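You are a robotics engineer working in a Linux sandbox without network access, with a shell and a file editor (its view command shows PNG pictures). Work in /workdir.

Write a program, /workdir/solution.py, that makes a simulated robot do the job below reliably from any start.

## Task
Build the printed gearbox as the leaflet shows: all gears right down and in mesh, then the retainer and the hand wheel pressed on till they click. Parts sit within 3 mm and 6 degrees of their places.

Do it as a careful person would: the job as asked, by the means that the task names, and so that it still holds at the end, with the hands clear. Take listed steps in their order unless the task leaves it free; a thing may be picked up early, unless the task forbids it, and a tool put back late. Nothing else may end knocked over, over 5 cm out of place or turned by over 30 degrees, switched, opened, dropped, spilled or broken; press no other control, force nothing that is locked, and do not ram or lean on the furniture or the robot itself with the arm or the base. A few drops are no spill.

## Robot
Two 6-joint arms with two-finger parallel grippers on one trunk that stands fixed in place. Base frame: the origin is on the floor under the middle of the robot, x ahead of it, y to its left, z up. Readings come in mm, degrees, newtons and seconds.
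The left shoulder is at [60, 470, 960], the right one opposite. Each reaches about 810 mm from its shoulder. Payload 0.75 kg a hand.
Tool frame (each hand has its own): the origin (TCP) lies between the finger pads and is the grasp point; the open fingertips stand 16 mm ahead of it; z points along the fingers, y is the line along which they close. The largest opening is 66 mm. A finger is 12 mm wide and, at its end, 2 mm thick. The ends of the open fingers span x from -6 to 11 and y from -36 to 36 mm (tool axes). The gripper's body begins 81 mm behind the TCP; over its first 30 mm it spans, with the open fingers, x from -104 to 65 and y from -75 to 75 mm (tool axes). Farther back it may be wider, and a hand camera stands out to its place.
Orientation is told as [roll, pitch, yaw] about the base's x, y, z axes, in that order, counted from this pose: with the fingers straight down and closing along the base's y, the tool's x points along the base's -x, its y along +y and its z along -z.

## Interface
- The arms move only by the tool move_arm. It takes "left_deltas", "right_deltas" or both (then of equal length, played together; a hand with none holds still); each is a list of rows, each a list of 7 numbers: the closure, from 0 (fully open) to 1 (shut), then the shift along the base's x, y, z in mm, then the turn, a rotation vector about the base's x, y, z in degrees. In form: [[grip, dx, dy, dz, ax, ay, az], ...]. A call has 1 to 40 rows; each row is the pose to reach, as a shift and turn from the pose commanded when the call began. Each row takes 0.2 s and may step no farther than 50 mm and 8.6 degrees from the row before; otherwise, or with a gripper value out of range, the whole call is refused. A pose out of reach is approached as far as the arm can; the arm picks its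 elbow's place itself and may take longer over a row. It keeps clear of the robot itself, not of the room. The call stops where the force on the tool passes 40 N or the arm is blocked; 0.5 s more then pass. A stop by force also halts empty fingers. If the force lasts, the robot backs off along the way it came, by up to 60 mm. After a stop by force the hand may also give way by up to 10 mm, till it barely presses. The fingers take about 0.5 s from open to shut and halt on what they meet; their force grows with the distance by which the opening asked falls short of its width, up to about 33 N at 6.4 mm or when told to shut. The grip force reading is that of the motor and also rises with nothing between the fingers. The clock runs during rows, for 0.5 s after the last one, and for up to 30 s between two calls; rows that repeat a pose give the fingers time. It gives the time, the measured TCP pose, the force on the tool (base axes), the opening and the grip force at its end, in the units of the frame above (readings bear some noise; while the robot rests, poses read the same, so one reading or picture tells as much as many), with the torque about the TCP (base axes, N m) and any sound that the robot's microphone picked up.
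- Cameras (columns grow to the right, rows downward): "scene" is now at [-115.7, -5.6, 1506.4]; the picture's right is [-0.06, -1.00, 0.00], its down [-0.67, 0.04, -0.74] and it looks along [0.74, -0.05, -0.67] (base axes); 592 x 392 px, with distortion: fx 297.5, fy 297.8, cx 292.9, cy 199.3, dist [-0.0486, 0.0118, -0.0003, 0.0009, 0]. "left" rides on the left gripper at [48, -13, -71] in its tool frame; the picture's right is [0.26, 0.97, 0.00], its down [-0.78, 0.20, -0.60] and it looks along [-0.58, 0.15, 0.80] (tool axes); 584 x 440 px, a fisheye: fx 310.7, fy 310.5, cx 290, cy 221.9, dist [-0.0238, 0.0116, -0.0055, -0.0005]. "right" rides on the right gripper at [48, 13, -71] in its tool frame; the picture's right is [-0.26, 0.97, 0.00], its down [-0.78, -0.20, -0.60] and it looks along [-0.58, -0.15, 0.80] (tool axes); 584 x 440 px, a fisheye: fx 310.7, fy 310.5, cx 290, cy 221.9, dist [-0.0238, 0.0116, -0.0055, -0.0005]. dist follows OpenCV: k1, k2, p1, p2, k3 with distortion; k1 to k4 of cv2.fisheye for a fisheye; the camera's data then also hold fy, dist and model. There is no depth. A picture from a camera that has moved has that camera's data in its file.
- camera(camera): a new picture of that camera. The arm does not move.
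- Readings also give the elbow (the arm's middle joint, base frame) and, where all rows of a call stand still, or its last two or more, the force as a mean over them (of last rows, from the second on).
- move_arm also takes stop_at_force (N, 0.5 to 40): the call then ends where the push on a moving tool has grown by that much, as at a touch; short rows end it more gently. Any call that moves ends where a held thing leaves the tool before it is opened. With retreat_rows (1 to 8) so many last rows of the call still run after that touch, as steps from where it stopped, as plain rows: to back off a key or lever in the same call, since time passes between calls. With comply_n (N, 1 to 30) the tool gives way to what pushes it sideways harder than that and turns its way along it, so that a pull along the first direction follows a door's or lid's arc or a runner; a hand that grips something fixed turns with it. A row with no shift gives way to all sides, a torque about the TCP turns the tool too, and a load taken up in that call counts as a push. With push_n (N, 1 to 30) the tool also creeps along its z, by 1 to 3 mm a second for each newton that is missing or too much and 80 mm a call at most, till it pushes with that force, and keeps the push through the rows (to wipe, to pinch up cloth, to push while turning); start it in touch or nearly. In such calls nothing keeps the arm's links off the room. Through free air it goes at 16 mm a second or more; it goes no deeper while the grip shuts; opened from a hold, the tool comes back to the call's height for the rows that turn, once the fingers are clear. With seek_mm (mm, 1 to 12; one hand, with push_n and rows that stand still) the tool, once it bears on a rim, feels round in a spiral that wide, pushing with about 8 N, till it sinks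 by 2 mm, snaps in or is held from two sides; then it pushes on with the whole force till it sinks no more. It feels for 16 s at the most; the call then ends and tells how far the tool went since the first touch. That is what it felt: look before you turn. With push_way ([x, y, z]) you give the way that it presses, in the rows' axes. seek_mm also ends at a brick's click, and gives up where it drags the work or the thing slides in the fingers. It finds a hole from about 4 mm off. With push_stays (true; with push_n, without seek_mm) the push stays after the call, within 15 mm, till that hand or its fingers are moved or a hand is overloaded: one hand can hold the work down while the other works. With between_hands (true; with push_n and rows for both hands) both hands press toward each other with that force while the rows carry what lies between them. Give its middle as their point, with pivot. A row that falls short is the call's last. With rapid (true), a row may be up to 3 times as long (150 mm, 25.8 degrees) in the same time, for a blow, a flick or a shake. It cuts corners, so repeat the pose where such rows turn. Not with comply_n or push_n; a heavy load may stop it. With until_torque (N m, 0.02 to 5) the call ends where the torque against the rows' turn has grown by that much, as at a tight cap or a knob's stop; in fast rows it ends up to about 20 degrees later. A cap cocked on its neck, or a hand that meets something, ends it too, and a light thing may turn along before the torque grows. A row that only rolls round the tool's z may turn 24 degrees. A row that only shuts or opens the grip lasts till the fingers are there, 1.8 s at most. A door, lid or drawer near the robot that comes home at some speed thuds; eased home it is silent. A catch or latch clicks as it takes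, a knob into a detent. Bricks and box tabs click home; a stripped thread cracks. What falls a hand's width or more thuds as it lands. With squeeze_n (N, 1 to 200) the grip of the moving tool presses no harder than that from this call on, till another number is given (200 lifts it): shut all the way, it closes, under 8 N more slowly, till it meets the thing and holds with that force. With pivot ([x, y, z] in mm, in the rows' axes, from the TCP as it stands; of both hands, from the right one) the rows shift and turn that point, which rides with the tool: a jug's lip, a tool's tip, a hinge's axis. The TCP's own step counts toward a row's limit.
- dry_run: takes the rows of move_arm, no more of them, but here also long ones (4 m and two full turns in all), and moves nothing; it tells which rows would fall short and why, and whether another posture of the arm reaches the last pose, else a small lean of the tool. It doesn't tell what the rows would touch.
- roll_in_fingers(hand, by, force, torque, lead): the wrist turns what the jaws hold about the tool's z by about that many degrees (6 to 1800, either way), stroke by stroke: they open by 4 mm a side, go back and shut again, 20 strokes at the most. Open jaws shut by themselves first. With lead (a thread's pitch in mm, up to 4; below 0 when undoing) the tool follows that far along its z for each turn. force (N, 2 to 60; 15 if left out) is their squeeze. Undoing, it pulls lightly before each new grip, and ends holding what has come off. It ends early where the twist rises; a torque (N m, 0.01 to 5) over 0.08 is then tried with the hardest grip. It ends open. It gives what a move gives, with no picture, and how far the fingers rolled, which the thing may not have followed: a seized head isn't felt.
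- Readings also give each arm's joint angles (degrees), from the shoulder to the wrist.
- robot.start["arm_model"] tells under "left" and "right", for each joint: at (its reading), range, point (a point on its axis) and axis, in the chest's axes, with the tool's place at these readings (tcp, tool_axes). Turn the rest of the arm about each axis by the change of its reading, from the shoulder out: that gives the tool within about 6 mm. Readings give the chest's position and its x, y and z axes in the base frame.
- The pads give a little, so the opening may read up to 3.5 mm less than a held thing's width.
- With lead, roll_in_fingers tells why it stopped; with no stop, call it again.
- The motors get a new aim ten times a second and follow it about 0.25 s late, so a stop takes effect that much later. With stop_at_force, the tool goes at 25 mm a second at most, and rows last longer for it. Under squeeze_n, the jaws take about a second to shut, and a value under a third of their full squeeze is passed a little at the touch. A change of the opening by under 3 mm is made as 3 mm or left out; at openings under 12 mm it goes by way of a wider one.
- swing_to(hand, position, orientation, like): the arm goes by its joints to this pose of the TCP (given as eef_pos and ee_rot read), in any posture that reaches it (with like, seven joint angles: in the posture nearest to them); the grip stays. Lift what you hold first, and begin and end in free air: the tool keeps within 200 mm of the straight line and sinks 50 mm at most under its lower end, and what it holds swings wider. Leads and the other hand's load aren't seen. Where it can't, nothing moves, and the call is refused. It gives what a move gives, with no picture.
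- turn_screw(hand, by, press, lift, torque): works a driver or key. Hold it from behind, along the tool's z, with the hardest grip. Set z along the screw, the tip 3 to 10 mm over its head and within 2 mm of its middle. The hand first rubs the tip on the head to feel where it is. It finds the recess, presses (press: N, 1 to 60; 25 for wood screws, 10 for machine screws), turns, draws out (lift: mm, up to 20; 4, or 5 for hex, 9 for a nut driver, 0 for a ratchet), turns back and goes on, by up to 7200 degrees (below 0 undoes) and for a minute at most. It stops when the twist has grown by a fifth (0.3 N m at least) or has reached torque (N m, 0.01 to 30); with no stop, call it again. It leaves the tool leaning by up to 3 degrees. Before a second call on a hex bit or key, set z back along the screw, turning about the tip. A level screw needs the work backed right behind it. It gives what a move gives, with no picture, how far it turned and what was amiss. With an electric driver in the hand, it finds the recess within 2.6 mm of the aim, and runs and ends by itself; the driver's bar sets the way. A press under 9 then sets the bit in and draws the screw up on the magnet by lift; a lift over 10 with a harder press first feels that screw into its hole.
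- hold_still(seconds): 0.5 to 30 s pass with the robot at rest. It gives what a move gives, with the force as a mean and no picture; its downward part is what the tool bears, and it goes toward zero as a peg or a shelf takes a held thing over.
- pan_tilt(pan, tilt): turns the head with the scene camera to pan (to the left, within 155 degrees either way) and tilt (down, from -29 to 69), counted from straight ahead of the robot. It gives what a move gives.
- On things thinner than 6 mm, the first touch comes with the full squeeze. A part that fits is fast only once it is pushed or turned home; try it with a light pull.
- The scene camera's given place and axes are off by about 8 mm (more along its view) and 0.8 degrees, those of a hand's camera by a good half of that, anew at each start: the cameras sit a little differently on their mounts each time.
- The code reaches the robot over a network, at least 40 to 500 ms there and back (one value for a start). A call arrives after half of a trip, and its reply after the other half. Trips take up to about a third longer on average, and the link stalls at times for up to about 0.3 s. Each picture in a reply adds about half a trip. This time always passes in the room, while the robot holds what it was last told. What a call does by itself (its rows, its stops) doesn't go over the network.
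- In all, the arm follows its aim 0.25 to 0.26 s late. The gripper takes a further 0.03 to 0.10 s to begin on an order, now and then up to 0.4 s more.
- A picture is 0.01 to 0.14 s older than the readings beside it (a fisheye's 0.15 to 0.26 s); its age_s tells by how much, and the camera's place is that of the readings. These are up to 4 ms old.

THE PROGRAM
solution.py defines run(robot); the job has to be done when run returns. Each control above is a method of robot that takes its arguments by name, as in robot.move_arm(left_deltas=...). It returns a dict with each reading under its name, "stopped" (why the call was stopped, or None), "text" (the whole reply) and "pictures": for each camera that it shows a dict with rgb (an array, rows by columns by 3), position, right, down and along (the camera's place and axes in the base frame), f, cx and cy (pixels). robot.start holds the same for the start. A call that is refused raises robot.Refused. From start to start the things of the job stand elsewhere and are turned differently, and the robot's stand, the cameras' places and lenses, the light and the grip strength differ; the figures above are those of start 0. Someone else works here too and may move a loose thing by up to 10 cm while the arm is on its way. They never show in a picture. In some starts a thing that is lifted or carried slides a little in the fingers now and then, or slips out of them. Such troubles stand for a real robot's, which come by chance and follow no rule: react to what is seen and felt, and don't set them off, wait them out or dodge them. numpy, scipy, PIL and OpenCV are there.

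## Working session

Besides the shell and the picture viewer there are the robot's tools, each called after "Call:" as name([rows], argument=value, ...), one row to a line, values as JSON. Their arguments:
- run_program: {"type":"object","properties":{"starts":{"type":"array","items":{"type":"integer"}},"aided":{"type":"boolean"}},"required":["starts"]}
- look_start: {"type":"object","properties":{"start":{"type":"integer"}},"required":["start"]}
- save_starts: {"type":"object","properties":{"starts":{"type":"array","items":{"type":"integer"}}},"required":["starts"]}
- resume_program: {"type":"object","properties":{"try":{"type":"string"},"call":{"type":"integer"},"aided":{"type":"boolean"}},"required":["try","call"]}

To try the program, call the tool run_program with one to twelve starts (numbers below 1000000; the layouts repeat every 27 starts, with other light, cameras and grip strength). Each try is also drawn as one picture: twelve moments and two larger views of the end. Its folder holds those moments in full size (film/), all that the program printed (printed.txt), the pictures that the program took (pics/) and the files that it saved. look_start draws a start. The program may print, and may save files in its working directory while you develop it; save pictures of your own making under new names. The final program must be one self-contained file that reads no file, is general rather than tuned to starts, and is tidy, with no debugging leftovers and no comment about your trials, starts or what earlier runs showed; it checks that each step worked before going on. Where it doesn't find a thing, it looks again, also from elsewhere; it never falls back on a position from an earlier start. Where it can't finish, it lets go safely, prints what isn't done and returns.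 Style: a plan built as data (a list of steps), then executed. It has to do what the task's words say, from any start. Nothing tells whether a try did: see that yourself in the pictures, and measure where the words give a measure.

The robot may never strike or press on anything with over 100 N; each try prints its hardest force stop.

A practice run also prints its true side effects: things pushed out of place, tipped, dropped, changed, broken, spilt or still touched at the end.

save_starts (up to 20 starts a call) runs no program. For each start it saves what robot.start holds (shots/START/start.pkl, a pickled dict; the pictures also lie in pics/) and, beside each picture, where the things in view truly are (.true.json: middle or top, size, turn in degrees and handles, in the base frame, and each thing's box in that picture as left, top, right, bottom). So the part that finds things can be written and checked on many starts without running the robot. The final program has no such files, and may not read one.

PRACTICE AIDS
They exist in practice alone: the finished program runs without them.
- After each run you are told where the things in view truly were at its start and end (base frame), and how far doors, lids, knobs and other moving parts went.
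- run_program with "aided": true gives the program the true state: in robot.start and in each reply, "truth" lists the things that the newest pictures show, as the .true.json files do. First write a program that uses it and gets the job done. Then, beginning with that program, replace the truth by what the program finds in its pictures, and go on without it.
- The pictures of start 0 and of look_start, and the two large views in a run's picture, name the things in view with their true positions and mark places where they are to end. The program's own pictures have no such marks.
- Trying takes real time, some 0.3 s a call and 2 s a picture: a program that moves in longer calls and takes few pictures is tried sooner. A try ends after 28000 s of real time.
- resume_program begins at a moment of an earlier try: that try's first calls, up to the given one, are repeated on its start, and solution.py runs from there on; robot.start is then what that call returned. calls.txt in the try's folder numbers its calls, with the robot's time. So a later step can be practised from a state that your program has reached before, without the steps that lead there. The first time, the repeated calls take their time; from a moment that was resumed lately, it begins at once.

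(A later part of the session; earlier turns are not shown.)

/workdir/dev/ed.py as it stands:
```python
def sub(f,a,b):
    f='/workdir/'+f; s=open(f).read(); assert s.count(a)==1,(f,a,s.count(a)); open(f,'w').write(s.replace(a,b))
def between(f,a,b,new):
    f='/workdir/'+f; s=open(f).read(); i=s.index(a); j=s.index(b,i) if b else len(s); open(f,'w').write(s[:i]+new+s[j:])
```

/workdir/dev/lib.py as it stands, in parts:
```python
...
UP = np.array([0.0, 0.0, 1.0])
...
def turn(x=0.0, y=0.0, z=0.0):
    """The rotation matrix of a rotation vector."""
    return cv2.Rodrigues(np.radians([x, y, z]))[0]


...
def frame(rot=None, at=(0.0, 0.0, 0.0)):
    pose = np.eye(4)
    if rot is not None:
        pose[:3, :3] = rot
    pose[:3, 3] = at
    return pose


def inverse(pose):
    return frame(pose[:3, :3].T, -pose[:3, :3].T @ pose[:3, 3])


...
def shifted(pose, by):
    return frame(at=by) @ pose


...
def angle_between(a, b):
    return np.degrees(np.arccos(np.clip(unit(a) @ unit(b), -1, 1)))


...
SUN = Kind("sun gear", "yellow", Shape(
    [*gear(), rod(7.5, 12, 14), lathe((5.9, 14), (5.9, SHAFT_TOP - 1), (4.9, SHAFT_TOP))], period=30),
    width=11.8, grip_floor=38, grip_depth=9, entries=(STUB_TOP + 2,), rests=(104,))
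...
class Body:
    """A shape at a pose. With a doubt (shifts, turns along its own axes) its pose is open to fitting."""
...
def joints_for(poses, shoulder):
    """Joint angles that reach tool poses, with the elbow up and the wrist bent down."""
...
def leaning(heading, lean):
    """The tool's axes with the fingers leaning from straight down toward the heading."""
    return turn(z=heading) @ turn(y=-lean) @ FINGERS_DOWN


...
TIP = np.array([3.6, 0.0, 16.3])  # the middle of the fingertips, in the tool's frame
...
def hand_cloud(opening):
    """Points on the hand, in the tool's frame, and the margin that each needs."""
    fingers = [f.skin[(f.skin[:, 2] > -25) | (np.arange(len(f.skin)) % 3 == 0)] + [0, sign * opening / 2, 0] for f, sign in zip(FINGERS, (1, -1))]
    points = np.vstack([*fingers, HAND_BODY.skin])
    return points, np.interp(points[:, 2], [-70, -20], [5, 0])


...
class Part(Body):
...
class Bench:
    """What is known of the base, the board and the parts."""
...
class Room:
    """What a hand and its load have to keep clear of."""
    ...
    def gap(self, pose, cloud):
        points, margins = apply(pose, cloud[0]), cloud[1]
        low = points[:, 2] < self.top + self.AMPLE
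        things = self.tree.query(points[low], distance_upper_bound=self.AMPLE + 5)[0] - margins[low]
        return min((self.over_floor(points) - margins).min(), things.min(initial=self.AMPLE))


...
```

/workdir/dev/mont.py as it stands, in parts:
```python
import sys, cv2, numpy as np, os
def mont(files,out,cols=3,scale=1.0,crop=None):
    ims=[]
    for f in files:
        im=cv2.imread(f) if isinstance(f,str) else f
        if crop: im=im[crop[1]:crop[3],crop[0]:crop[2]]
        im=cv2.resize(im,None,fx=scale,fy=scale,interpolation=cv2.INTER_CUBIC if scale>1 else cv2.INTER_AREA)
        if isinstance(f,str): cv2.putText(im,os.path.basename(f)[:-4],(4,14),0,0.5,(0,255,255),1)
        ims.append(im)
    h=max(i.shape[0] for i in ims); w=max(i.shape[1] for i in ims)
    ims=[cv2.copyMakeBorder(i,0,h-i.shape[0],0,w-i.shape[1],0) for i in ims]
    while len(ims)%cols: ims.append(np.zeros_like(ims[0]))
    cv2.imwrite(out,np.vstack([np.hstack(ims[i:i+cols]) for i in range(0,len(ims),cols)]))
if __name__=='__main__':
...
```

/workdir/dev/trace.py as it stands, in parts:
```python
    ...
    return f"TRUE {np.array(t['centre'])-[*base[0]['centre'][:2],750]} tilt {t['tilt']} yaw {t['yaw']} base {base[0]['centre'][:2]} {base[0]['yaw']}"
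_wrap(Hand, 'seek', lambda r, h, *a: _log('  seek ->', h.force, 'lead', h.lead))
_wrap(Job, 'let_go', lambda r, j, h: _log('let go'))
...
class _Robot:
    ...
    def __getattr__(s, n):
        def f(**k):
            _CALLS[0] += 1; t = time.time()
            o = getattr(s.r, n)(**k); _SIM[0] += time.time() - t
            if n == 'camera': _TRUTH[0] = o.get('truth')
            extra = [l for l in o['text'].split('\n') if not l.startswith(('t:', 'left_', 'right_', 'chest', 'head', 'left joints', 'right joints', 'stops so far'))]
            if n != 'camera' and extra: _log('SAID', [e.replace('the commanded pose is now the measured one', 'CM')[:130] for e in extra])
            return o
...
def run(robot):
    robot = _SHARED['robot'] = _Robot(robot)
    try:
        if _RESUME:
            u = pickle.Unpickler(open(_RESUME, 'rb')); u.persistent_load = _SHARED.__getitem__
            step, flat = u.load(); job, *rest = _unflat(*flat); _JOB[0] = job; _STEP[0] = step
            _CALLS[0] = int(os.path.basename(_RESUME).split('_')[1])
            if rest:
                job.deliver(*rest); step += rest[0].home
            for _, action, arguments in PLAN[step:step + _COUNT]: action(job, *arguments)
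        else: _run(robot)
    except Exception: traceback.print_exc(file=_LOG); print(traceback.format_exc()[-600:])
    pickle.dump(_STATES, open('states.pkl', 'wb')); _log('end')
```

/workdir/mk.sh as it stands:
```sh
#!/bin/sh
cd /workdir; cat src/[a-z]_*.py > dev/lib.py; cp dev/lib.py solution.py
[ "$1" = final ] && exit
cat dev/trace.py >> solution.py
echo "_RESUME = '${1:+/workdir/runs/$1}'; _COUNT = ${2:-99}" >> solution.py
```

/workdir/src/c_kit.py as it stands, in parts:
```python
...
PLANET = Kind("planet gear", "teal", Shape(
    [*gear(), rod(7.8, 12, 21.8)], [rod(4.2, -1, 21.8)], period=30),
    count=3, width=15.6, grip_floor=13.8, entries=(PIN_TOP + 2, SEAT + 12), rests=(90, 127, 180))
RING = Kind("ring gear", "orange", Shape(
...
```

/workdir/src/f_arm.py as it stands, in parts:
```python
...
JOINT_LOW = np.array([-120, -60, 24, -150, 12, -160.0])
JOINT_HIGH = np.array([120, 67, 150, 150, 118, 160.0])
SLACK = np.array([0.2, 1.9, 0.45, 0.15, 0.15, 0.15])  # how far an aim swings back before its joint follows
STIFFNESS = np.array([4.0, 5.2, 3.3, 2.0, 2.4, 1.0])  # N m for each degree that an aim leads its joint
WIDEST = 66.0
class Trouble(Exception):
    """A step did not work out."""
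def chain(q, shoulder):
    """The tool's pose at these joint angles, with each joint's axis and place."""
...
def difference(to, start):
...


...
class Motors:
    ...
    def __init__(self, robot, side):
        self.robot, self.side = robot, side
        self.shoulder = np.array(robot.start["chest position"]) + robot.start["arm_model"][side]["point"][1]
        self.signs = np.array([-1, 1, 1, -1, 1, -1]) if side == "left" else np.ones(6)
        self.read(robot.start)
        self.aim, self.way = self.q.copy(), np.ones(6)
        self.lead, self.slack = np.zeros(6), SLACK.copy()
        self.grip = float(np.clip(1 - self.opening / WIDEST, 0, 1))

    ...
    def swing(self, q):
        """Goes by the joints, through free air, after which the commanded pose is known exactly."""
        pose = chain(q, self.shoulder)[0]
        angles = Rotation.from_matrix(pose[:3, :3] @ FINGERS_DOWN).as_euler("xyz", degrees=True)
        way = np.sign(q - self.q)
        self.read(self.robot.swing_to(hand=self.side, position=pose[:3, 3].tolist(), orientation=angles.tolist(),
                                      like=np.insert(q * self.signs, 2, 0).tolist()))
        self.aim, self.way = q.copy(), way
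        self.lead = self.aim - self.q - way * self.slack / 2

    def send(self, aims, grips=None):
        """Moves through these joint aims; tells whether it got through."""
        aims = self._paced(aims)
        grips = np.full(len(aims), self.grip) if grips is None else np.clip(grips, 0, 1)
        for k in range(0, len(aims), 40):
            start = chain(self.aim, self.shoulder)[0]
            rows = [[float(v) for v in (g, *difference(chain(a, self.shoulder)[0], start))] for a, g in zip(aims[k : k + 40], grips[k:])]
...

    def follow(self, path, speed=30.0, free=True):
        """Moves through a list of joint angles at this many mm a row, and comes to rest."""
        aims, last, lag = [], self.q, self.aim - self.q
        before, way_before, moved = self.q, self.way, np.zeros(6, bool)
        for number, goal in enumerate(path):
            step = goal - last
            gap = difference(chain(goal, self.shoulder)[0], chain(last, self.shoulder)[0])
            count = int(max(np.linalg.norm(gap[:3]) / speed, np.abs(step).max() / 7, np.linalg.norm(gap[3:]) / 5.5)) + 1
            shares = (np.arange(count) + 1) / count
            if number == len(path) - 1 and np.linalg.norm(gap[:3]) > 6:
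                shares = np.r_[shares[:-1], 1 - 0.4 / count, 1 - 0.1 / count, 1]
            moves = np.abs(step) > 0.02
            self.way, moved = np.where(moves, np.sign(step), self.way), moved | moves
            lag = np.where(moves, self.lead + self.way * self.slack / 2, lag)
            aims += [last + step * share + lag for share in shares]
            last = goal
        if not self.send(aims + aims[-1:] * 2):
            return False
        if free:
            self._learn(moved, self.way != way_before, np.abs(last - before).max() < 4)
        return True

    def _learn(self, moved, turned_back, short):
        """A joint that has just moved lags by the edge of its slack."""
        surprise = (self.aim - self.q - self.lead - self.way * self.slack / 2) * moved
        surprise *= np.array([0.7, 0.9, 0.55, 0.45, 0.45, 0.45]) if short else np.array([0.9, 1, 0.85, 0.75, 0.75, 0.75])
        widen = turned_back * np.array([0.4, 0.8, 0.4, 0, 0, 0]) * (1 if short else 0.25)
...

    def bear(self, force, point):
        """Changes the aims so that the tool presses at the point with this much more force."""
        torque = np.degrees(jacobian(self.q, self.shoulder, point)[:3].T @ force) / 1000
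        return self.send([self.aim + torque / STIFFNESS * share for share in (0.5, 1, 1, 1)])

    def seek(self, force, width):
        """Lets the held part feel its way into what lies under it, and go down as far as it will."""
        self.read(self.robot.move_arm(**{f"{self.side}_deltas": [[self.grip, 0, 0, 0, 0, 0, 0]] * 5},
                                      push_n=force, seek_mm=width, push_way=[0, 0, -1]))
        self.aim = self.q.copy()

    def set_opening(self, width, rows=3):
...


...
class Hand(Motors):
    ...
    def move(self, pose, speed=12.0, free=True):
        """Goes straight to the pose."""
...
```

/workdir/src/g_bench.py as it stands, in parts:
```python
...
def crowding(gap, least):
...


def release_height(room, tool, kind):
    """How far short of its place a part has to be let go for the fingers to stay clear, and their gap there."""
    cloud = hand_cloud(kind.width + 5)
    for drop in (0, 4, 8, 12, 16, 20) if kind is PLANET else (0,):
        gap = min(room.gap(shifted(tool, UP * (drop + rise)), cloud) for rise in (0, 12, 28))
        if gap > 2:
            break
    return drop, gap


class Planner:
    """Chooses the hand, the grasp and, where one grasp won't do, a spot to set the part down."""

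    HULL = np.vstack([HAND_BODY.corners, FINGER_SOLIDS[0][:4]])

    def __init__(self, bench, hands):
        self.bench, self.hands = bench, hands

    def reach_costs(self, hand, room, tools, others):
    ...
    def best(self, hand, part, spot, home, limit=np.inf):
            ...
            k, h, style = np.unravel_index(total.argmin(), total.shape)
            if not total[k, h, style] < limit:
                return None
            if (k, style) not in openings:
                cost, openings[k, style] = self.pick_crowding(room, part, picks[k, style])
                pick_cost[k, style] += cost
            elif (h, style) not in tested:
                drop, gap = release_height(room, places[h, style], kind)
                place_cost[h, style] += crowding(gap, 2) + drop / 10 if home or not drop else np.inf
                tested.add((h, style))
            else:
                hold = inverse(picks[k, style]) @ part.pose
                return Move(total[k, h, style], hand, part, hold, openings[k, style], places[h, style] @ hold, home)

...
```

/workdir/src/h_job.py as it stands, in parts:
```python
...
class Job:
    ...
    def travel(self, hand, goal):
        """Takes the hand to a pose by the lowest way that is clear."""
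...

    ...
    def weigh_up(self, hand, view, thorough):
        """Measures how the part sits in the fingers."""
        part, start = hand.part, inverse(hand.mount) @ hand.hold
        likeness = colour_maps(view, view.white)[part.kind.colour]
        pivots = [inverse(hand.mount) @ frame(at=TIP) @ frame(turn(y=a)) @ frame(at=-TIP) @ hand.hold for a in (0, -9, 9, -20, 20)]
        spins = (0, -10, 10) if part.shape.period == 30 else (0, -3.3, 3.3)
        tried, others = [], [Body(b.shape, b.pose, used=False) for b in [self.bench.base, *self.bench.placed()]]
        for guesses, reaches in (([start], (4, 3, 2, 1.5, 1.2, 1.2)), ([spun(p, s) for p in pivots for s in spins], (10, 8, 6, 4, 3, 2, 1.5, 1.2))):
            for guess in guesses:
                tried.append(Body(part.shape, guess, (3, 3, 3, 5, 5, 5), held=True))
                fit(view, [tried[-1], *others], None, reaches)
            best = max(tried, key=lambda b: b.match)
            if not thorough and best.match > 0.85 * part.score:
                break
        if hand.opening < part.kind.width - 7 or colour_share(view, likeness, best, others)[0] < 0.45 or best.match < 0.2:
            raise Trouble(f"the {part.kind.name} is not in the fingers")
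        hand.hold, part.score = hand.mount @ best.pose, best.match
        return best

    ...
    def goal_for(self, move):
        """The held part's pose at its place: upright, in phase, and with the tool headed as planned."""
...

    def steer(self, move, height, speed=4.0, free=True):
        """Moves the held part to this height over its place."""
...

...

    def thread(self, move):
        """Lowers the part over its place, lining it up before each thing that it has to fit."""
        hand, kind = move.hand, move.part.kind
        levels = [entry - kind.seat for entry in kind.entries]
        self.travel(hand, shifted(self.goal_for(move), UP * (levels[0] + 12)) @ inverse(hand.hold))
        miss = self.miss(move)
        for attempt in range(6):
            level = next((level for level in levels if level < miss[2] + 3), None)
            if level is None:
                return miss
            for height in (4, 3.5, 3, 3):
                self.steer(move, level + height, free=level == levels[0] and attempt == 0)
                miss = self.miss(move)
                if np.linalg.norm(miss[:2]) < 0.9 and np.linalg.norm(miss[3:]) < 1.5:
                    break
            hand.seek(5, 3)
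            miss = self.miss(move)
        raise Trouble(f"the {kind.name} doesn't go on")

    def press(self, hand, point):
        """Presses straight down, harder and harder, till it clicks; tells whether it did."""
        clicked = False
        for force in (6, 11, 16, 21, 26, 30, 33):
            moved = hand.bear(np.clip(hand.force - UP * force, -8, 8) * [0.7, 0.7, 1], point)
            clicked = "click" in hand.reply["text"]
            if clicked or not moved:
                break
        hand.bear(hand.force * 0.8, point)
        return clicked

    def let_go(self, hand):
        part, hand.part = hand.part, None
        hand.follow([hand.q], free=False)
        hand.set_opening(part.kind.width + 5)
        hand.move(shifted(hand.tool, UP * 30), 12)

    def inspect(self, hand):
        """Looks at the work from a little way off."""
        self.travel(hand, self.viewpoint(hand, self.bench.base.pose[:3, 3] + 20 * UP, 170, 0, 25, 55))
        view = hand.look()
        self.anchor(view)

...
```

View /workdir/v/m.png

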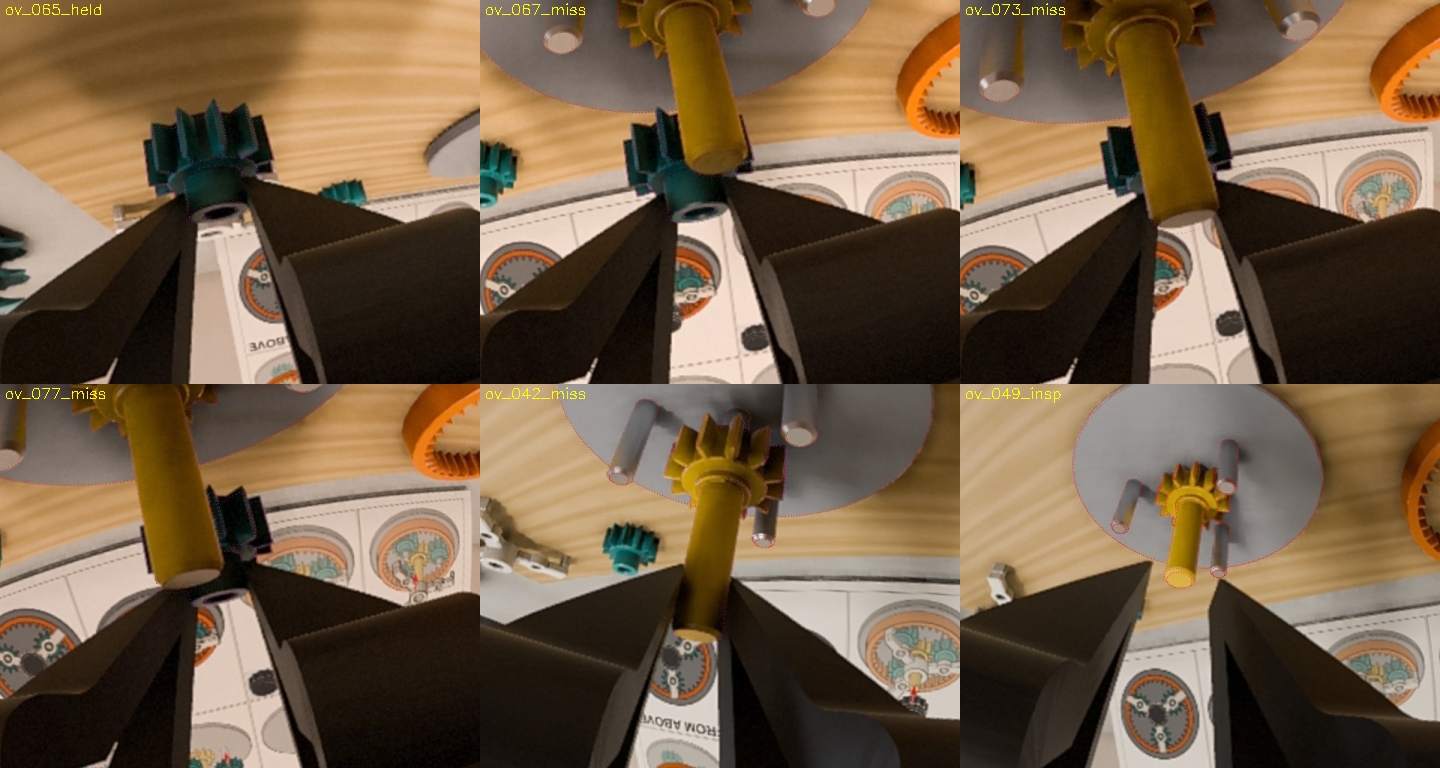

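```bash
cd /workdir; ./mk.sh; cat > dev/t45.py <<'E'
from off import *
sh={'left':np.array([60,470,960.]),'right':np.array([60,-470,960.])}
for by,side in ((-10,'right'),(40,'right'),(40,'left'),(-60,'right')):
  b=Bench(frame(at=[555,by,750.])); b.parts=[Part(SUN.shape,frame(at=[555,by,758.5]),kind=SUN,seat=np.zeros(3))]
  room=Room(b); sg=1 if side=='right' else -1
  for depth,floor in ((5,13.8),(2,15)):
    print(by,side,'depth',depth,'floor',floor,' cells: drop needed / j2')
    for lean in (30,35,40,45,50,55,60):
        row=[]
        for h in (0,10,30,40,50,60,65,70,75,80,85,90):
            s=np.sin(np.radians(lean))
            tip=np.array([depth*s,0,floor+5*s]); g=frame(at=[585,by,758.5])@frame(turn(z=h*sg))@frame(leaning(0,lean),tip-leaning(0,lean)@TIP)
            d=next((d for d in range(0,31,2) if min(room.gap(shifted(g,UP*(d+r)),hand_cloud(15.6)) for r in (0,6,14))>2.5),99)
            q=joints_for(shifted(g,UP*min(d,30)),sh[side])
            row.append(f'{d:2d}/{q[1]:2.0f}' if q[1]<69 and q[2]>20 and q[4]>10 else '  .  ')
        print('   ',lean,' '.join(row))
E
cd dev; python3 t45.py
```

```text
-10 right depth 5 floor 13.8  cells: drop needed / j2
    30   .     .   24/67 28/66 28/67   .     .     .     .     .     .     .  
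    35   .     .   28/61 30/60 30/60 28/63 22/65 18/68   .     .     .     .  
    40   .   24/64 30/57 99/57 99/57 30/59 22/61 18/64 14/67   .     .     .  
    45   .   28/61 99/55 99/54 99/55 28/57 22/59 18/61 12/64  8/68   .     .  
    50   .   30/60 99/54 99/53 99/54 30/55 22/58 16/60 10/63  0/68   .     .  
    55  4/68 99/59 99/53   .   99/53 99/55 22/57 16/60  8/63  0/67   .     .  
    60  8/68 99/59 99/53   .   99/53 99/55 22/57 14/60  0/64  0/67   .     .  
-10 right depth 2 floor 15  cells: drop needed / j2
    30   .     .   26/66 28/65 28/66 26/69   .     .     .     .     .     .  
    35   .   22/69 28/60 30/59 30/60 26/62 20/64 16/67   .     .     .     .  
    40   .   26/64 30/57 99/56 99/56 24/59 20/61 14/63 10/67   .     .     .  
    45   .   28/61 99/55 99/54 99/54 26/57 20/59 14/61  8/64  0/68   .     .  
    50  0/69 30/59 99/53 99/53 99/53 28/55 18/58 12/60  6/63  0/67   .     .  
    55  0/68 99/59 99/53   .   99/52 28/55 18/57 10/60  0/63  0/66   .     .  
    60  4/68 99/59 99/53   .   99/53 28/55 16/58  0/61  0/64  0/67   .     .  
40 right depth 5 floor 13.8  cells: drop needed / j2
    30   .     .     .     .     .     .     .     .     .     .     .     .  
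    35   .     .     .     .     .     .     .     .     .     .     .     .  
    40   .     .     .     .     .     .     .     .     .     .     .     .  
    45   .     .   99/66 99/64 99/64 28/67   .     .     .     .     .     .  
    50   .     .   99/63 99/61 99/61 30/63 22/66   .     .     .     .     .  
    55   .     .   99/61 99/60 99/60 99/62 22/65 16/68   .     .     .     .  
    60   .     .   99/61   .     .   99/61 22/64 14/67   .     .     .     .  
40 right depth 2 floor 15  cells: drop needed / j2
    30   .     .     .     .     .     .     .     .     .     .     .     .  
    35   .     .     .     .     .     .     .     .     .     .     .     .  
    40   .     .     .   99/68 99/68   .     .     .     .     .     .     .  
    45   .     .   99/65 99/63 99/63 26/66 20/69   .     .     .     .     .  
    50   .     .   99/62 99/61 99/61 28/63 18/66   .     .     .     .     .  
    55   .     .   99/61 99/59 99/59 28/61 18/64 10/68   .     .     .     .  
    60   .     .   99/60   .     .   28/61 16/64  0/68   .     .     .     .  
40 left depth 5 floor 13.8  cells: drop needed / j2
    30   .   16/65 24/59 28/58 28/59 28/61 22/63 18/65 14/68   .     .     .  
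    35  0/67 22/60 28/55 30/54 30/55 28/57 22/59 18/61 14/64 10/67   .     .  
    40  0/64 24/57 30/52 99/52 99/53 28/55 24/56 18/59 14/61 10/64  6/68   .  
    45  0/63 28/56 99/51 99/50 99/51 30/53 24/55 18/57 12/60  8/63  0/67   .  
    50  0/62 30/55 99/50   .   99/50 30/52 24/54 16/57 10/59  0/63  0/66   .  
    55  4/62 99/54 99/50   .   99/50 99/52 22/54 14/57  6/60  0/63  0/66   .  
    60  8/62 99/55 99/50   .   99/50 99/52 22/54 14/57  0/61  0/64  0/67   .  
40 left depth 2 floor 15  cells: drop needed / j2
    30   .   18/64 26/58 28/58 28/58 26/60 20/62 16/65 12/68   .     .     .  
    35  0/67 22/60 28/54 30/54 30/54 26/57 20/59 16/61 12/63  8/67   .     .  
    40  0/64 24/57 30/52 99/51 99/52 26/54 20/56 14/58 10/61  6/64  0/68   .  
    45  0/62 28/55 99/50 99/50 99/50 26/53 20/55 14/57  8/60  0/63  0/67   .  
    50  0/62 30/54 99/49   .   99/50 28/52 18/54 12/57  4/60  0/63  0/66   .  
    55  0/62 99/54 99/49   .   99/49 28/51 18/54 10/57  0/60  0/63  0/66   .  
    60  4/62 99/54 99/49 99/49 99/50 28/52 16/55  0/58  0/61  0/63  0/66   .  
-60 right depth 5 floor 13.8  cells: drop needed / j2
    30  0/65 16/60 24/55 28/55 28/55 26/57 22/59 18/61 14/63 10/66   .     .  
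    35  0/62 20/56 28/52 30/51 30/52 28/54 22/56 18/58 14/60 10/63  8/66   .  
    40  0/60 24/54 30/50 99/49 99/50 30/52 22/54 18/56 14/58  8/61  4/65   .  
    45  0/59 28/52 99/48 99/48 99/49 28/51 22/53 18/55 12/57  8/60  0/64  0/68
    50  0/59 30/52   .     .   99/48 30/50 22/52 16/55 10/57  0/61  0/64  0/67
    55  4/59 99/52   .     .   99/48 99/50 22/52 16/55  8/58  0/61  0/64  0/68
    60  8/59 99/52 99/48 99/48 99/48 99/50 22/53 14/55  0/59  0/62  0/65  0/68
-60 right depth 2 floor 15  cells: drop needed / j2
    30  0/64 18/59 26/54 28/54 28/55 26/57 20/58 16/60 12/63  8/66   .     .  
    35  0/61 22/56 28/51 30/51 30/52 26/54 20/56 16/58 12/60  8/63  4/66   .  
    40  0/60 26/53 30/49 99/49 99/50 24/52 20/54 14/56 10/58  6/61  0/65  0/69
    45  0/59 28/52 99/48 99/48 99/48 26/50 20/52 14/55  8/57  0/61  0/64  0/67
    50  0/58 30/51   .     .   99/48 28/50 18/52 12/55  6/57  0/60  0/63  0/67
    55  0/59 99/51   .     .   99/47 28/50 18/52 10/55  0/58  0/61  0/64  0/67
    60  4/59 99/52 99/47 99/47 99/48 28/50 16/53  0/57  0/59  0/61  0/64  0/68
```

```bash
cd /workdir/dev; python3 t43.py | grep -v '^   [a-z]' | cut -c1-150
```

```text
016_start3 left 73 q2 range -7.773461904716098 59.41634555392107
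  j 1 [-0.01  0.07] g range 0.0 0.0 sd 0.12
  j 2 [-0.3  -1.78  0.24  1.24] g range 0.3 0.64 sd 0.22
  j 3 [ 1.82 -8.28  2.06 -6.52] g range 0.25 0.29 sd 0.41
  j 4 [ 0.02 -6.82  0.11] g range -0.02 0.03 sd 0.19
  j 5 [  0.27 -10.76   0.12] g range 0.02 0.05 sd 0.3
  j 6 [-0.07  0.11] g range -0.0 0.0 sd 0.21
  cart sd [1.15 0.9  1.33 0.16 0.15 0.16] 54
016_start3 right 73 q2 range -7.784514991564107 61.19302712056705
  j 1 [-0.04  0.1 ] g range 0.0 0.0 sd 0.11
  j 2 [-0.18 -1.93  0.15  1.29] g range 0.3 0.65 sd 0.22
  j 3 [ 1.09 -5.98  0.63 -1.01] g range 0.22 0.3 sd 0.46
  j 4 [ 0.05 -7.27  0.11] g range -0.02 0.02 sd 0.17
  j 5 [ 0.1  -6.43  0.1 ] g range 0.01 0.05 sd 0.32
  j 6 [-0.02  0.13] g range -0.0 0.0 sd 0.22
  cart sd [0.93 1.09 1.24 0.17 0.18 0.16] 52
016_start28 left 73 q2 range -7.864456898819866 58.8142325462335
  j 1 [0.02 0.1 ] g range 0.0 0.0 sd 0.12
  j 2 [ 0.05 -2.37 -0.08  1.72] g range 0.29 0.63 sd 0.17
  j 3 [ 0.71 -4.51  0.66 -1.3 ] g range 0.25 0.3 sd 0.34
  j 4 [-0.01 -6.18  0.12] g range -0.02 0.03 sd 0.14
  j 5 [-0.04 -2.22  0.13] g range 0.02 0.05 sd 0.26
  j 6 [0.01 0.13] g range -0.0 0.0 sd 0.18
  cart sd [0.99 1.07 1.07 0.13 0.16 0.17] 55
016_start28 right 73 q2 range -7.800535723185807 61.008072742286245
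  j 1 [-0.02  0.09] g range 0.0 0.0 sd 0.09
  j 2 [ 0.07 -2.47 -0.01  1.63] g range 0.3 0.65 sd 0.18
  j 3 [ 0.91 -5.26  0.99 -2.28] g range 0.22 0.3 sd 0.35
  j 4 [ 0.07 -8.85  0.15] g range -0.02 0.02 sd 0.19
  j 5 [-0.05 -1.77  0.19] g range 0.01 0.05 sd 0.26
  j 6 [-0.02  0.17] g range -0.0 0.0 sd 0.22
  cart sd [0.85 0.83 1.29 0.16 0.15 0.15] 54
```

```bash
cd /workdir; cat > dev/e1.py <<'E'
from ed import *
f='src/f_arm.py'
sub(f,"SLACK = np.array([0.2, 1.9, 0.45, 0.15, 0.15, 0.15])  # how far an aim swings back before its joint follows\n",
"""SAG = np.array([0, 2.28, 1.9, 11.7, 7.5, 0])  # degrees that a joint sinks for each kg m that it carries
DRAG = np.array([0, 1.48, 1.0, 0, 0, 0])  # degrees that friction holds it back for each kg m
STICK = np.array([0.09, 0.08, 0.08, 0.12, 0.13, 0.13])  # degrees that it does so without a load
""")
sub(f,"JOINT_HIGH = np.array([120, 67,","JOINT_HIGH = np.array([120, 68.5,")
sub(f,"""        self.aim, self.way = self.q.copy(), np.ones(6)
        self.lead, self.slack = np.zeros(6), SLACK.copy()
""","""        self.aim, self.way = self.q.copy(), np.ones(6)
        self.bias = np.zeros((2, 6))  # what the lags have lately differed by, for joints going back and going on
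""")
sub(f,"""        self.aim, self.way = q.copy(), way
        self.lead = self.aim - self.q - way * self.slack / 2
""","""        self.aim, self.way = q.copy(), way

    def lag(self, q, way):
        \"\"\"How far the aims lead joints that have moved this way (1, -1), or that carry no more than the arm (0).\"\"\"
        pose, axes, places = chain(q, self.shoulder)
        weights = ((0.3, places[2], 2), (0.3, places[4], 3), (0.6, pose[:3, 3] - 110 * pose[:3, 2], 6))
        load = sum(kg / 1000 * (np.cross(UP, at - places) * axes).sum(1) * (np.arange(6) < joints) for kg, at, joints in weights)
        return way * (STICK + DRAG * np.abs(load)) - SAG * load + self.bias[0] * (1 - way) / 2 + self.bias[1] * (1 + way) / 2
""")
between(f,"    def follow(self","    def bear(",'''    def follow(self, path, speed=30.0, free=True):
        """Moves through a list of joint angles at this many mm a row, and comes to rest."""
        aims, last, lag = [], self.q, self.aim - self.q
        for number, goal in enumerate(path):
            step = goal - last
            gap = difference(chain(goal, self.shoulder)[0], chain(last, self.shoulder)[0])
            count = int(max(np.linalg.norm(gap[:3]) / speed, np.abs(step).max() / 7, np.linalg.norm(gap[3:]) / 5.5)) + 1
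            shares = (np.arange(count) + 1) / count
            if number == len(path) - 1 and np.linalg.norm(gap[:3]) > 6:
                shares = np.r_[shares[:-1], 1 - 0.4 / count, 1 - 0.1 / count, 1]
            moves = np.abs(step) > 0.02
            self.way = np.where(moves, np.sign(step), self.way)
            lags = [np.where(moves, self.lag(last + step * share, self.way), lag) for share in shares]
            aims += [last + step * share + own for share, own in zip(shares, lags)]
            last, lag = goal, lags[-1]
        if not self.send(aims + aims[-1:] * 2):
            return False
        if free:
            self.bias[(self.way > 0).astype(int), np.arange(6)] += np.clip(last - self.q, -0.5, 0.5) * (np.abs(step) > 1) * [0.1, 0.25, 0.1, 0.1, 0.1, 0.1]
        return True

    def relax(self):
        """Stops pressing on whatever the tool touches."""
        self.send([self.q + self.lag(self.q, 0)] * 3)

''')
f='src/c_kit.py'
sub(f,"count=3, width=15.6, grip_floor=13.8,","count=3, width=15.6, grip_floor=14.5, grip_depth=3,")
f='src/g_bench.py'
between(f,"def release_height","class Planner",'''def release_height(room, tool, kind):
    """How far short of its place a part has to be let go for the fingers to stay clear, and their gap there."""
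    for drop in (0, 4, 8, 12, 16, 20) if kind is PLANET else (0,):
        gap = min(room.gap(shifted(tool, UP * (drop + rise)), hand_cloud(kind.width + spare)) + spare / 3
                  for rise, spare in ((0, 0), (0, 5), (8, 0), (16, 0), (30, 0)))
        if gap > 2.5:
            break
    return drop, gap


''')
sub(f,"place_cost[h, style] += crowding(gap, 2) + drop / 10 if home","place_cost[h, style] += crowding(gap, 2.5) + drop / 8 if home")
f='src/h_job.py'
between(f,"    def thread(self","    def press(",'''    def thread(self, move):
        """Lines the part up over what it has to fit, and lets it feel its way down."""
        hand, kind = move.hand, move.part.kind
        level = kind.entries[0] - kind.seat
        self.travel(hand, shifted(self.goal_for(move), UP * (level + 13)) @ inverse(hand.hold))
        miss = self.miss(move)
        for attempt in range(4):
            for look in range(4):
                self.steer(move, np.clip(miss[2] - 2, level + 2.5, level + 6), free=attempt == 0)
                miss = self.miss(move)
                if np.linalg.norm(miss[:2]) < 1.1 + 0.2 * look and np.linalg.norm(miss[3:]) < 2:
                    break
            hand.seek(5, 3)
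            miss = self.miss(move)
            if miss[2] < level - 6:
                return miss
        raise Trouble(f"the {kind.name} doesn't go on")

''')
between(f,"    def let_go(self","    def inspect(",'''    def let_go(self, hand):
        part, hand.part = hand.part, None
        hand.relax()
        hand.set_opening(part.kind.width + 8)
        hand.move(shifted(hand.tool, UP * 30), 12, False)

''')
sub('dev/trace.py',"h.force, 'lead', h.lead))","h.force, 'bias', h.bias[:, 1]))")
E
cd dev; python3 e1.py; cd ..; ./mk.sh; cd dev; python3 -c "
from off import *
class M(Motors):
    def __init__(s): s.shoulder=np.zeros(3); s.bias=np.zeros((2,6))
m=M()
for q in ([40,60,50,-30,40,50],[0,0,90,0,80,0]):
  print(m.lag(np.array(q,float),np.ones(6)),m.lag(np.array(q,float),-np.ones(6)))
"
```

```text
[ 0.09 -0.42 -0.17 -0.07 -0.03  0.13] [-0.09 -2.45 -0.9  -0.31 -0.29 -0.13]
[ 0.09 -0.2  -0.17  0.12  0.06  0.13] [-0.09 -1.4  -0.89 -0.12 -0.2  -0.13]
```

Call:
run_program(starts=[3], aided=true)

```text
start 3: the program ran to its end; ended at 276 s after 116 calls; force stops 0; side effects: none; picture: runs/019_start3/film.png
truly, at the start (base frame, mm): sun gear middle [437.0, 183.0, 779.0], turned 179.0 degrees; planet gear middle [405.0, -97.0, 752.0], turned 91.0 degrees; planet gear middle [472.0, -205.0, 762.0], turned -73.0 degrees; planet gear middle [628.0, -115.0, 762.0], turned -56.0 degrees; ring gear middle [606.0, 140.0, 757.0], turned -78.0 degrees; three-armed retainer middle [600.0, -206.0, 763.0], turned -70.0 degrees; hand wheel middle [503.0, 115.0, 759.0], turned 8.0 degrees; gearbox base middle [555.0, -10.0, 771.0], turned -90.0 degrees; gearbox kit board middle [550.0, -10.0, 745.0], turned -90.0 degrees; folded teal t-shirt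 middle [522.0, -450.0, 792.0], turned -90.0 degrees; teal t-shirt middle [565.0, 474.0, 779.0], its own corners (two of the hem, then the upper outer ends) [[560.0, 393.0, 746.0], [542.0, 469.0, 745.0], [663.0, 490.0, 745.0], [492.0, 413.0, 747.0]], the middle of its top edge [618.0, 564.0, 745.0], 17% lying open; folded teal t-shirt middle [533.0, -451.0, 771.0], turned -89.0 degrees; washing tub middle [575.0, 465.0, 770.0], turned 0.0 degrees; folded teal t-shirt middle [525.0, -447.0, 750.0], turned -91.0 degrees
truly, at the end (base frame, mm): sun gear middle [555.0, -10.0, 789.0], turned 149.0 degrees; planet gear middle [584.0, -11.0, 772.0], turned 166.0 degrees; planet gear middle [472.0, -205.0, 762.0], turned -73.0 degrees; planet gear middle [540.0, -37.0, 772.0], turned -44.0 degrees; ring gear middle [606.0, 140.0, 757.0], turned -78.0 degrees; three-armed retainer middle [600.0, -206.0, 763.0], turned -70.0 degrees; hand wheel middle [503.0, 115.0, 759.0], turned 8.0 degrees; gearbox base middle [555.0, -11.0, 771.0], turned -90.0 degrees; gearbox kit board middle [550.0, -10.0, 745.0], turned -90.0 degrees; folded teal t-shirt middle [522.0, -450.0, 792.0], turned -90.0 degrees; folded teal t-shirt middle [525.0, -447.0, 750.0], turned -91.0 degrees; folded teal t-shirt middle [533.0, -451.0, 771.0], turned -89.0 degrees; teal t-shirt middle [565.0, 474.0, 779.0], its own corners (two of the hem, then the upper outer ends) [[560.0, 393.0, 746.0], [542.0, 469.0, 745.0], [663.0, 490.0, 745.0], [492.0, 413.0, 747.0]], the middle of its top edge [618.0, 564.0, 745.0], 17% lying open; washing tub middle [575.0, 465.0, 770.0], turned 0.0 degrees; gearbox leaflet middle [814.0, -5.0, 873.0], turned -92.0 degrees
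Stopped: the planet gear is not in the fingers. Not done: third planet gear onto a tall pin; ring gear round the planets; retainer pressed on till it clicks; hand wheel pressed on till it clicks; hands clear.
```

```bash
cd /workdir; cut -c1-235 runs/019_start3/trace.txt | sed -n '11,200p'
```

```text
[22 20+30s] == sun gear onto the centre pin
[22 20+30s] plan left sun ge [434.4 179.9 751.9] tilt 0 yaw 10 s0.89 d258 cost 0.5 pick hd -5 ln 40 open 34 -> home [556.   -6.  761.2] hd -35 ln 40 q [-46.  55.  56.  14.  29. -21.]
[25 20+46s] plan left sun ge [437.  185.4 751.2] tilt 1 yaw 29 s0.84 d137 cost 0.1 pick hd -6 ln 41 open 34 -> home [556.   -6.  761.2] hd -35 ln 40 q [-46.  55.  56.  14.  29. -21.]
[32 21+56s] held sun gear m0.54 open 10.4 change [-1.4  1.7  2.1  1.4  0.1  0.1] tip in part [ 5.5 -3.7 39.8]
[34 21+63s]   miss [-1.4  1.6 25.3  0.6  1.3  0. ] m0.60 b0.68/625 F [-1.5  1.2  1.3] slip [-0.3  0.1 -0.2  0.3  0.9 -0. ] TRUE [ 0.  1. 64.] tilt 0 yaw 151.0 base [555.0, -10.0] -90.0
[34 21+63s]  steer 20.8
[36 21+65s]   miss [ 0.9 -0.2 21.3  0.2  0.3  0.1] m0.58 b0.67/615 F [0.  0.3 1.4] slip [ 0.  -0.  -0.1  0.2  0.3  0.1] TRUE [ 1.  0. 60.] tilt 1 yaw 151.0 base [555.0, -10.0] -90.0
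[37 21+75s] SAID ['the left tool went since the first touch: [-2.3, 1.1, -14.3]', 'stopped in row 5 (left hand): it sank and bears again, or is held from two sides; CM']
[37 21+75s]   seek -> [-0.5  1.6  0.8] bias [-0.  0.]
[38 21+76s]   miss [-0.8  0.5  1.   1.5  1.8 -0.2] m0.54 b0.68/673 F [-0.5  1.6  0.8] slip [-2.2  1.6  0.4  1.5  1.9  0.6] TRUE [ 1.  0. 40.] tilt 2 yaw 151.0 base [553.0, -9.0] -90.0
[41 21+84s] let go
[43 21+86s] inspect b0.67 sun y-1.6 m0.64 TRUE [ 1.  0. 39.] tilt 0 yaw 149.0 base [554.0, -10.0] -90.0;
[43 21+86s] == first planet gear onto a tall pin
[43 42+86s] plan right planet [406.9 -92.8 741.4] tilt 0 yaw 2 s0.96 d235 cost 3.2 pick hd -0 ln 60 open 38 -> home [586.   -5.8 761.2] hd 75 ln 60 q [ 31.  64.  55.  76.  40. -97.]
[46 53+104s] plan right planet [406.2 -93.9 741.2] tilt 1 yaw 1 s0.91 d103 cost 2.9 pick hd -1 ln 60 open 38 -> home [586.   -5.8 761.2] hd 75 ln 60 q [ 31.  64.  55.  76.  40. -97.]
[53 54+127s] held planet gear m0.59 open 14.5 change [ 0.7  0.3  0.   0.1  7.5 -9.5] tip in part [-1.1 -0.3 17.9]
[56 54+141s]   miss [ 2.1 -0.2 43.7 -0.2 -0.4  0.5] m0.55 b0.76/365 0.62 F [-6.5 -3.   1.5] slip [ 1.1  0.1 -0.  -0.2 -0.1  0.7] TRUE [33. -1. 67.] tilt 6 yaw 167.0 base [554.0, -10.0] -90.0
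[56 54+141s]  steer 37.9
[58 54+144s]   miss [ 0.6  0.2 35.5  0.3 -0.1  1.6] m0.55 b0.68/418 0.61 F [1.8 1.  0.3] slip [-0.3 -0.  -0.   0.2 -0.5 -0.2] TRUE [31.  0. 59.] tilt 6 yaw 166.0 base [554.0, -10.0] -90.0
[59 54+181s] SAID ['right hand out of reach, approached as far as the arm can: row 5 (row 5: joint 2 at its end (1 is at the shoulder); short by 0.0 m', 'the right tool went since the first touch: [-1.6, -0.5, -21.1]']
[59 54+181s]   seek -> [-1.9 -1.6  1.8] bias [-0.  -0.2]
[60 54+182s]   miss [-0.5 -0.9 -0.5  1.1  1.7  2.9] m0.48 b0.56/339 0.44 F [-1.9 -1.6  1.8] slip [-1.6 -0.   0.2  1.6 -0.  -1.1] TRUE [30.  0. 22.] tilt 1 yaw 166.0 base [553.0, -12.0] -91.0
[63 54+191s] let go
[65 54+196s] inspect b0.68 pla y73.7 m0.55 TRUE [30.  0. 22.] tilt 0 yaw 165.0 base [555.0, -10.0] -90.0;
[65 54+196s] == second planet gear onto a tall pin
[65 59+196s] plan right planet [ 633.4 -110.6  749.3] tilt 1 yaw 2 s0.71 d301 cost 1.0 pick hd 26 ln 35 open 38 -> home [541.1 -32.1 761.2] hd 40 ln 35 q [43. 51. 68. -5. 28.  9.]
[68 61+202s] plan right planet [ 629.5 -110.1  751.5] tilt 1 yaw 5 s0.91 d140 cost 0.8 pick hd 28 ln 36 open 38 -> home [541.1 -32.1 761.2] hd 40 ln 35 q [43. 51. 68. -5. 28.  9.]
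[82 61+225s] held planet gear m0.55 open 14.8 change [-0.1  0.3  0.8  0.6 -1.7  0.2] tip in part [ 6.5  2.5 22.8]
[84 62+230s]   miss [ 3.4  4.9 53.  -0.5 -0.4  1.1] m0.58 b0.71/576 0.52 0.66 F [1.6 0.5 1.3] slip [ 0.  -0.  -0.2 -0.2  0.4  0.1] TRUE [-12. -22.  75.] tilt 2 yaw -43.0 base [555.0, -10.0] -90.0
[84 62+230s]  steer 37.9
[86 62+234s]   miss [ 4.   3.1 47.4 -0.5 -0.7  0.5] m0.59 b0.71/579 0.56 0.39 F [2.3 0.4 1.3] slip [-0.1 -0.  -0.1 -0.2  0.3 -0.3] TRUE [-11. -23.  69.] tilt 2 yaw -44.0 base [555.0, -10.0] -90.0
[86 62+234s]  steer 37.9
[88 62+238s]   miss [ 3.3  3.4 44.3  0.  -0.7  0. ] m0.59 b0.72/581 0.54 0.00 F [0.1 0.6 0.5] slip [ 0.  0.  0.  0. -0.  0.] TRUE [-12. -23.  66.] tilt 1 yaw -44.0 base [555.0, -10.0] -90.0
[88 62+238s]  steer 37.9
[90 62+241s]   miss [ 2.8  2.6 43.4 -0.2 -0.5  0.5] m0.58 b0.72/569 0.56 0.00 F [1.9 1.5 0.3] slip [-0.1  0.   0.   0.   0.1  0. ] TRUE [-12. -24.  65.] tilt 1 yaw -44.0 base [555.0, -10.0] -90.0
[90 62+241s]  steer 37.9
[92 62+244s]   miss [ 1.9  2.1 42.6 -0.2 -0.1 -0.2] m0.59 b0.71/548 0.56 0.00 F [-0.6 -0.9  0. ] slip [-0. -0.  0. -0.  0.  0.] TRUE [-13. -24.  65.] tilt 2 yaw -44.0 base [555.0, -10.0] -90.0
[93 62+267s] SAID ['the right tool went since the first touch: [-3.0, -2.6, -6.9]', 'stopped in row 5 (right hand): it sank and bears again, or is held from two sides; CM']
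[93 62+267s]   seek -> [-1.8 -1.5  3.6] bias [ 0. -0.]
[94 62+268s]   miss [-0.4 -0.  25.9 -4.1  3.6  0.6] m0.53 b0.70/644 0.62 0.60 F [-1.8 -1.5  3.6] slip [-2.5 -1.1  1.  -2.5  5.   2.3] TRUE [-14. -25.  47.] tilt 8 yaw -43.0 base [554.0, -11.0] -90.0
[97 62+278s] let go
[99 62+280s] inspect b0.69 pla y16.8 m0.59 TRUE [-15. -26.  22.] tilt 0 yaw -44.0 base [555.0, -11.0] -90.0;
[99 62+280s] == third planet gear onto a tall pin
[99 65+280s] plan right planet [ 473.1 -199.9  751. ] tilt 1 yaw 16 s0.75 d202 cost 1.5 pick hd 0 ln 46 open 38 -> home [540.9  19.9 761.2] hd 30 ln 45 q [ 50.  56.  63. -40.  24.  54.]
[102 68+287s] plan right planet [ 473.7 -200.9  751.8] tilt 0 yaw 18 s0.87 d144 cost 1.1 pick hd 2 ln 45 open 38 -> home [540.9  19.9 761.2] hd 30 ln 45 q [ 50.  56.  63. -40.  24.  54.]
[116 68+308s] TROUBLE in weigh_up the planet gear is not in the fingers
[116 68+308s] TROUBLE in take the planet gear is not in the fingers
[116 68+308s] end
```

```bash
cd /workdir; sed -n '36,40p;57,66p;92,96p' runs/019_start3/calls.txt | cut -c1-420; grep -n "59 54" runs/019_start3/trace.txt | cut -c1-600; python3 dev/mont.py v/m.png 3 0.6 runs/019_start3/ov_0{53,56,60,65,92,94}*.jpg
```

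```text
36 86.1 s camera
37 90.3 s move_arm
38 90.4 s camera
39 91.8 s move_arm
40 93.6 s move_arm
57 164.5 s move_arm
58 164.6 s camera
59 174.8 s move_arm
60 174.9 s camera
61 176.2 s move_arm
62 177.8 s move_arm
63 180.0 s move_arm
64 185.7 s move_arm
65 185.8 s camera
66 192.3 s move_arm
92 228.5 s camera
93 236.1 s move_arm
94 236.2 s camera
95 237.5 s move_arm
96 239.3 s move_arm
30:[59 54+181s] SAID ['right hand out of reach, approached as far as the arm can: row 5 (row 5: joint 2 at its end (1 is at the shoulder); short by 0.0 m', 'the right tool went since the first touch: [-1.6, -0.5, -21.1]']
31:[59 54+181s]   seek -> [-1.9 -1.6  1.8] bias [-0.  -0.2]
```

View /workdir/v/m.png

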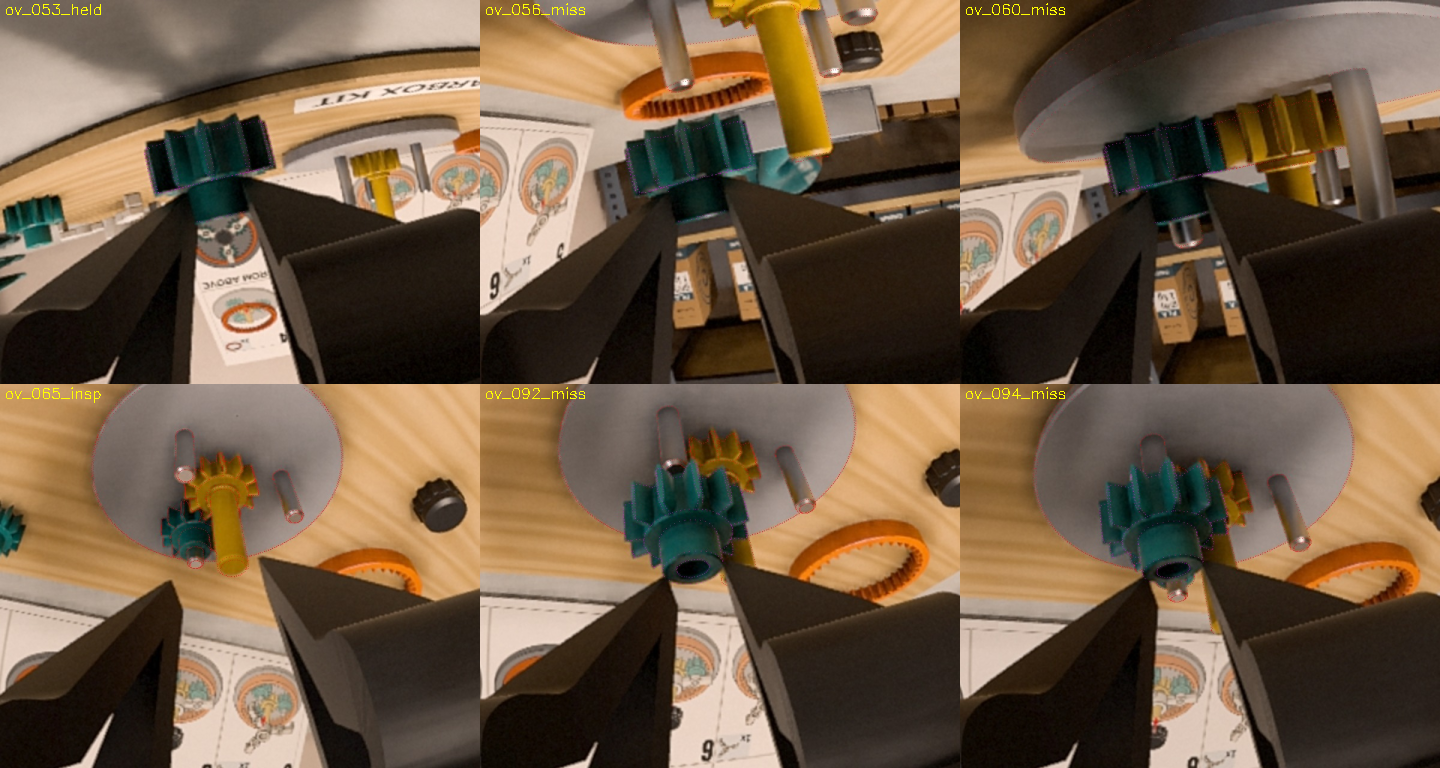

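```bash
cd /workdir; cat > dev/e1.py <<'E'
from ed import *
f='src/f_arm.py'
sub(f,"        self.send([self.q + self.lag(self.q, 0)] * 3)\n","        self.swing(self.q + self.lag(self.q, 0))\n")
sub(f,'''push_way=[0, 0, -1]))
        self.aim = self.q.copy()
''','''push_way=[0, 0, -1]))
        self.relax()
''')
sub(f,'''        """Goes by the joints, through free air, after which the commanded pose is known exactly."""''','''        """Goes by the joints, after which the commanded pose is known exactly."""''')
f='src/h_job.py'
sub(f,"Body(part.shape, guess, (3, 3, 3, 5, 5, 5), held=True))","Body(part.shape, guess, (3, 3, 3, 1, 1, 5), held=True))")
sub(f,"            best = max(tried, key=lambda b: b.match)\n","            best = max(tried, key=lambda b: b.match - 0.006 * min(angle_between(b.pose[:3, 2], start[:3, 2]), 10))\n")
sub(f,"""        part, hand.part = hand.part, None
        hand.relax()
""","""        part, hand.part = hand.part, None
""")
sub(f,"""        hand.bear(hand.force * 0.8, point)
""","""        hand.relax()
""")
sub('dev/trace.py',"            if rest:\n","            if not rest: [h.relax() for h in job.hands]; _CALLS[0] += 0\n            if rest:\n")
sub('dev/trace.py',"'CM')[:130]","'CM')[:150]")
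E
cd dev; python3 e1.py; cd ..; ./mk.sh 019_start3/snap_099_step.pkl
```

```text
(no output)
```

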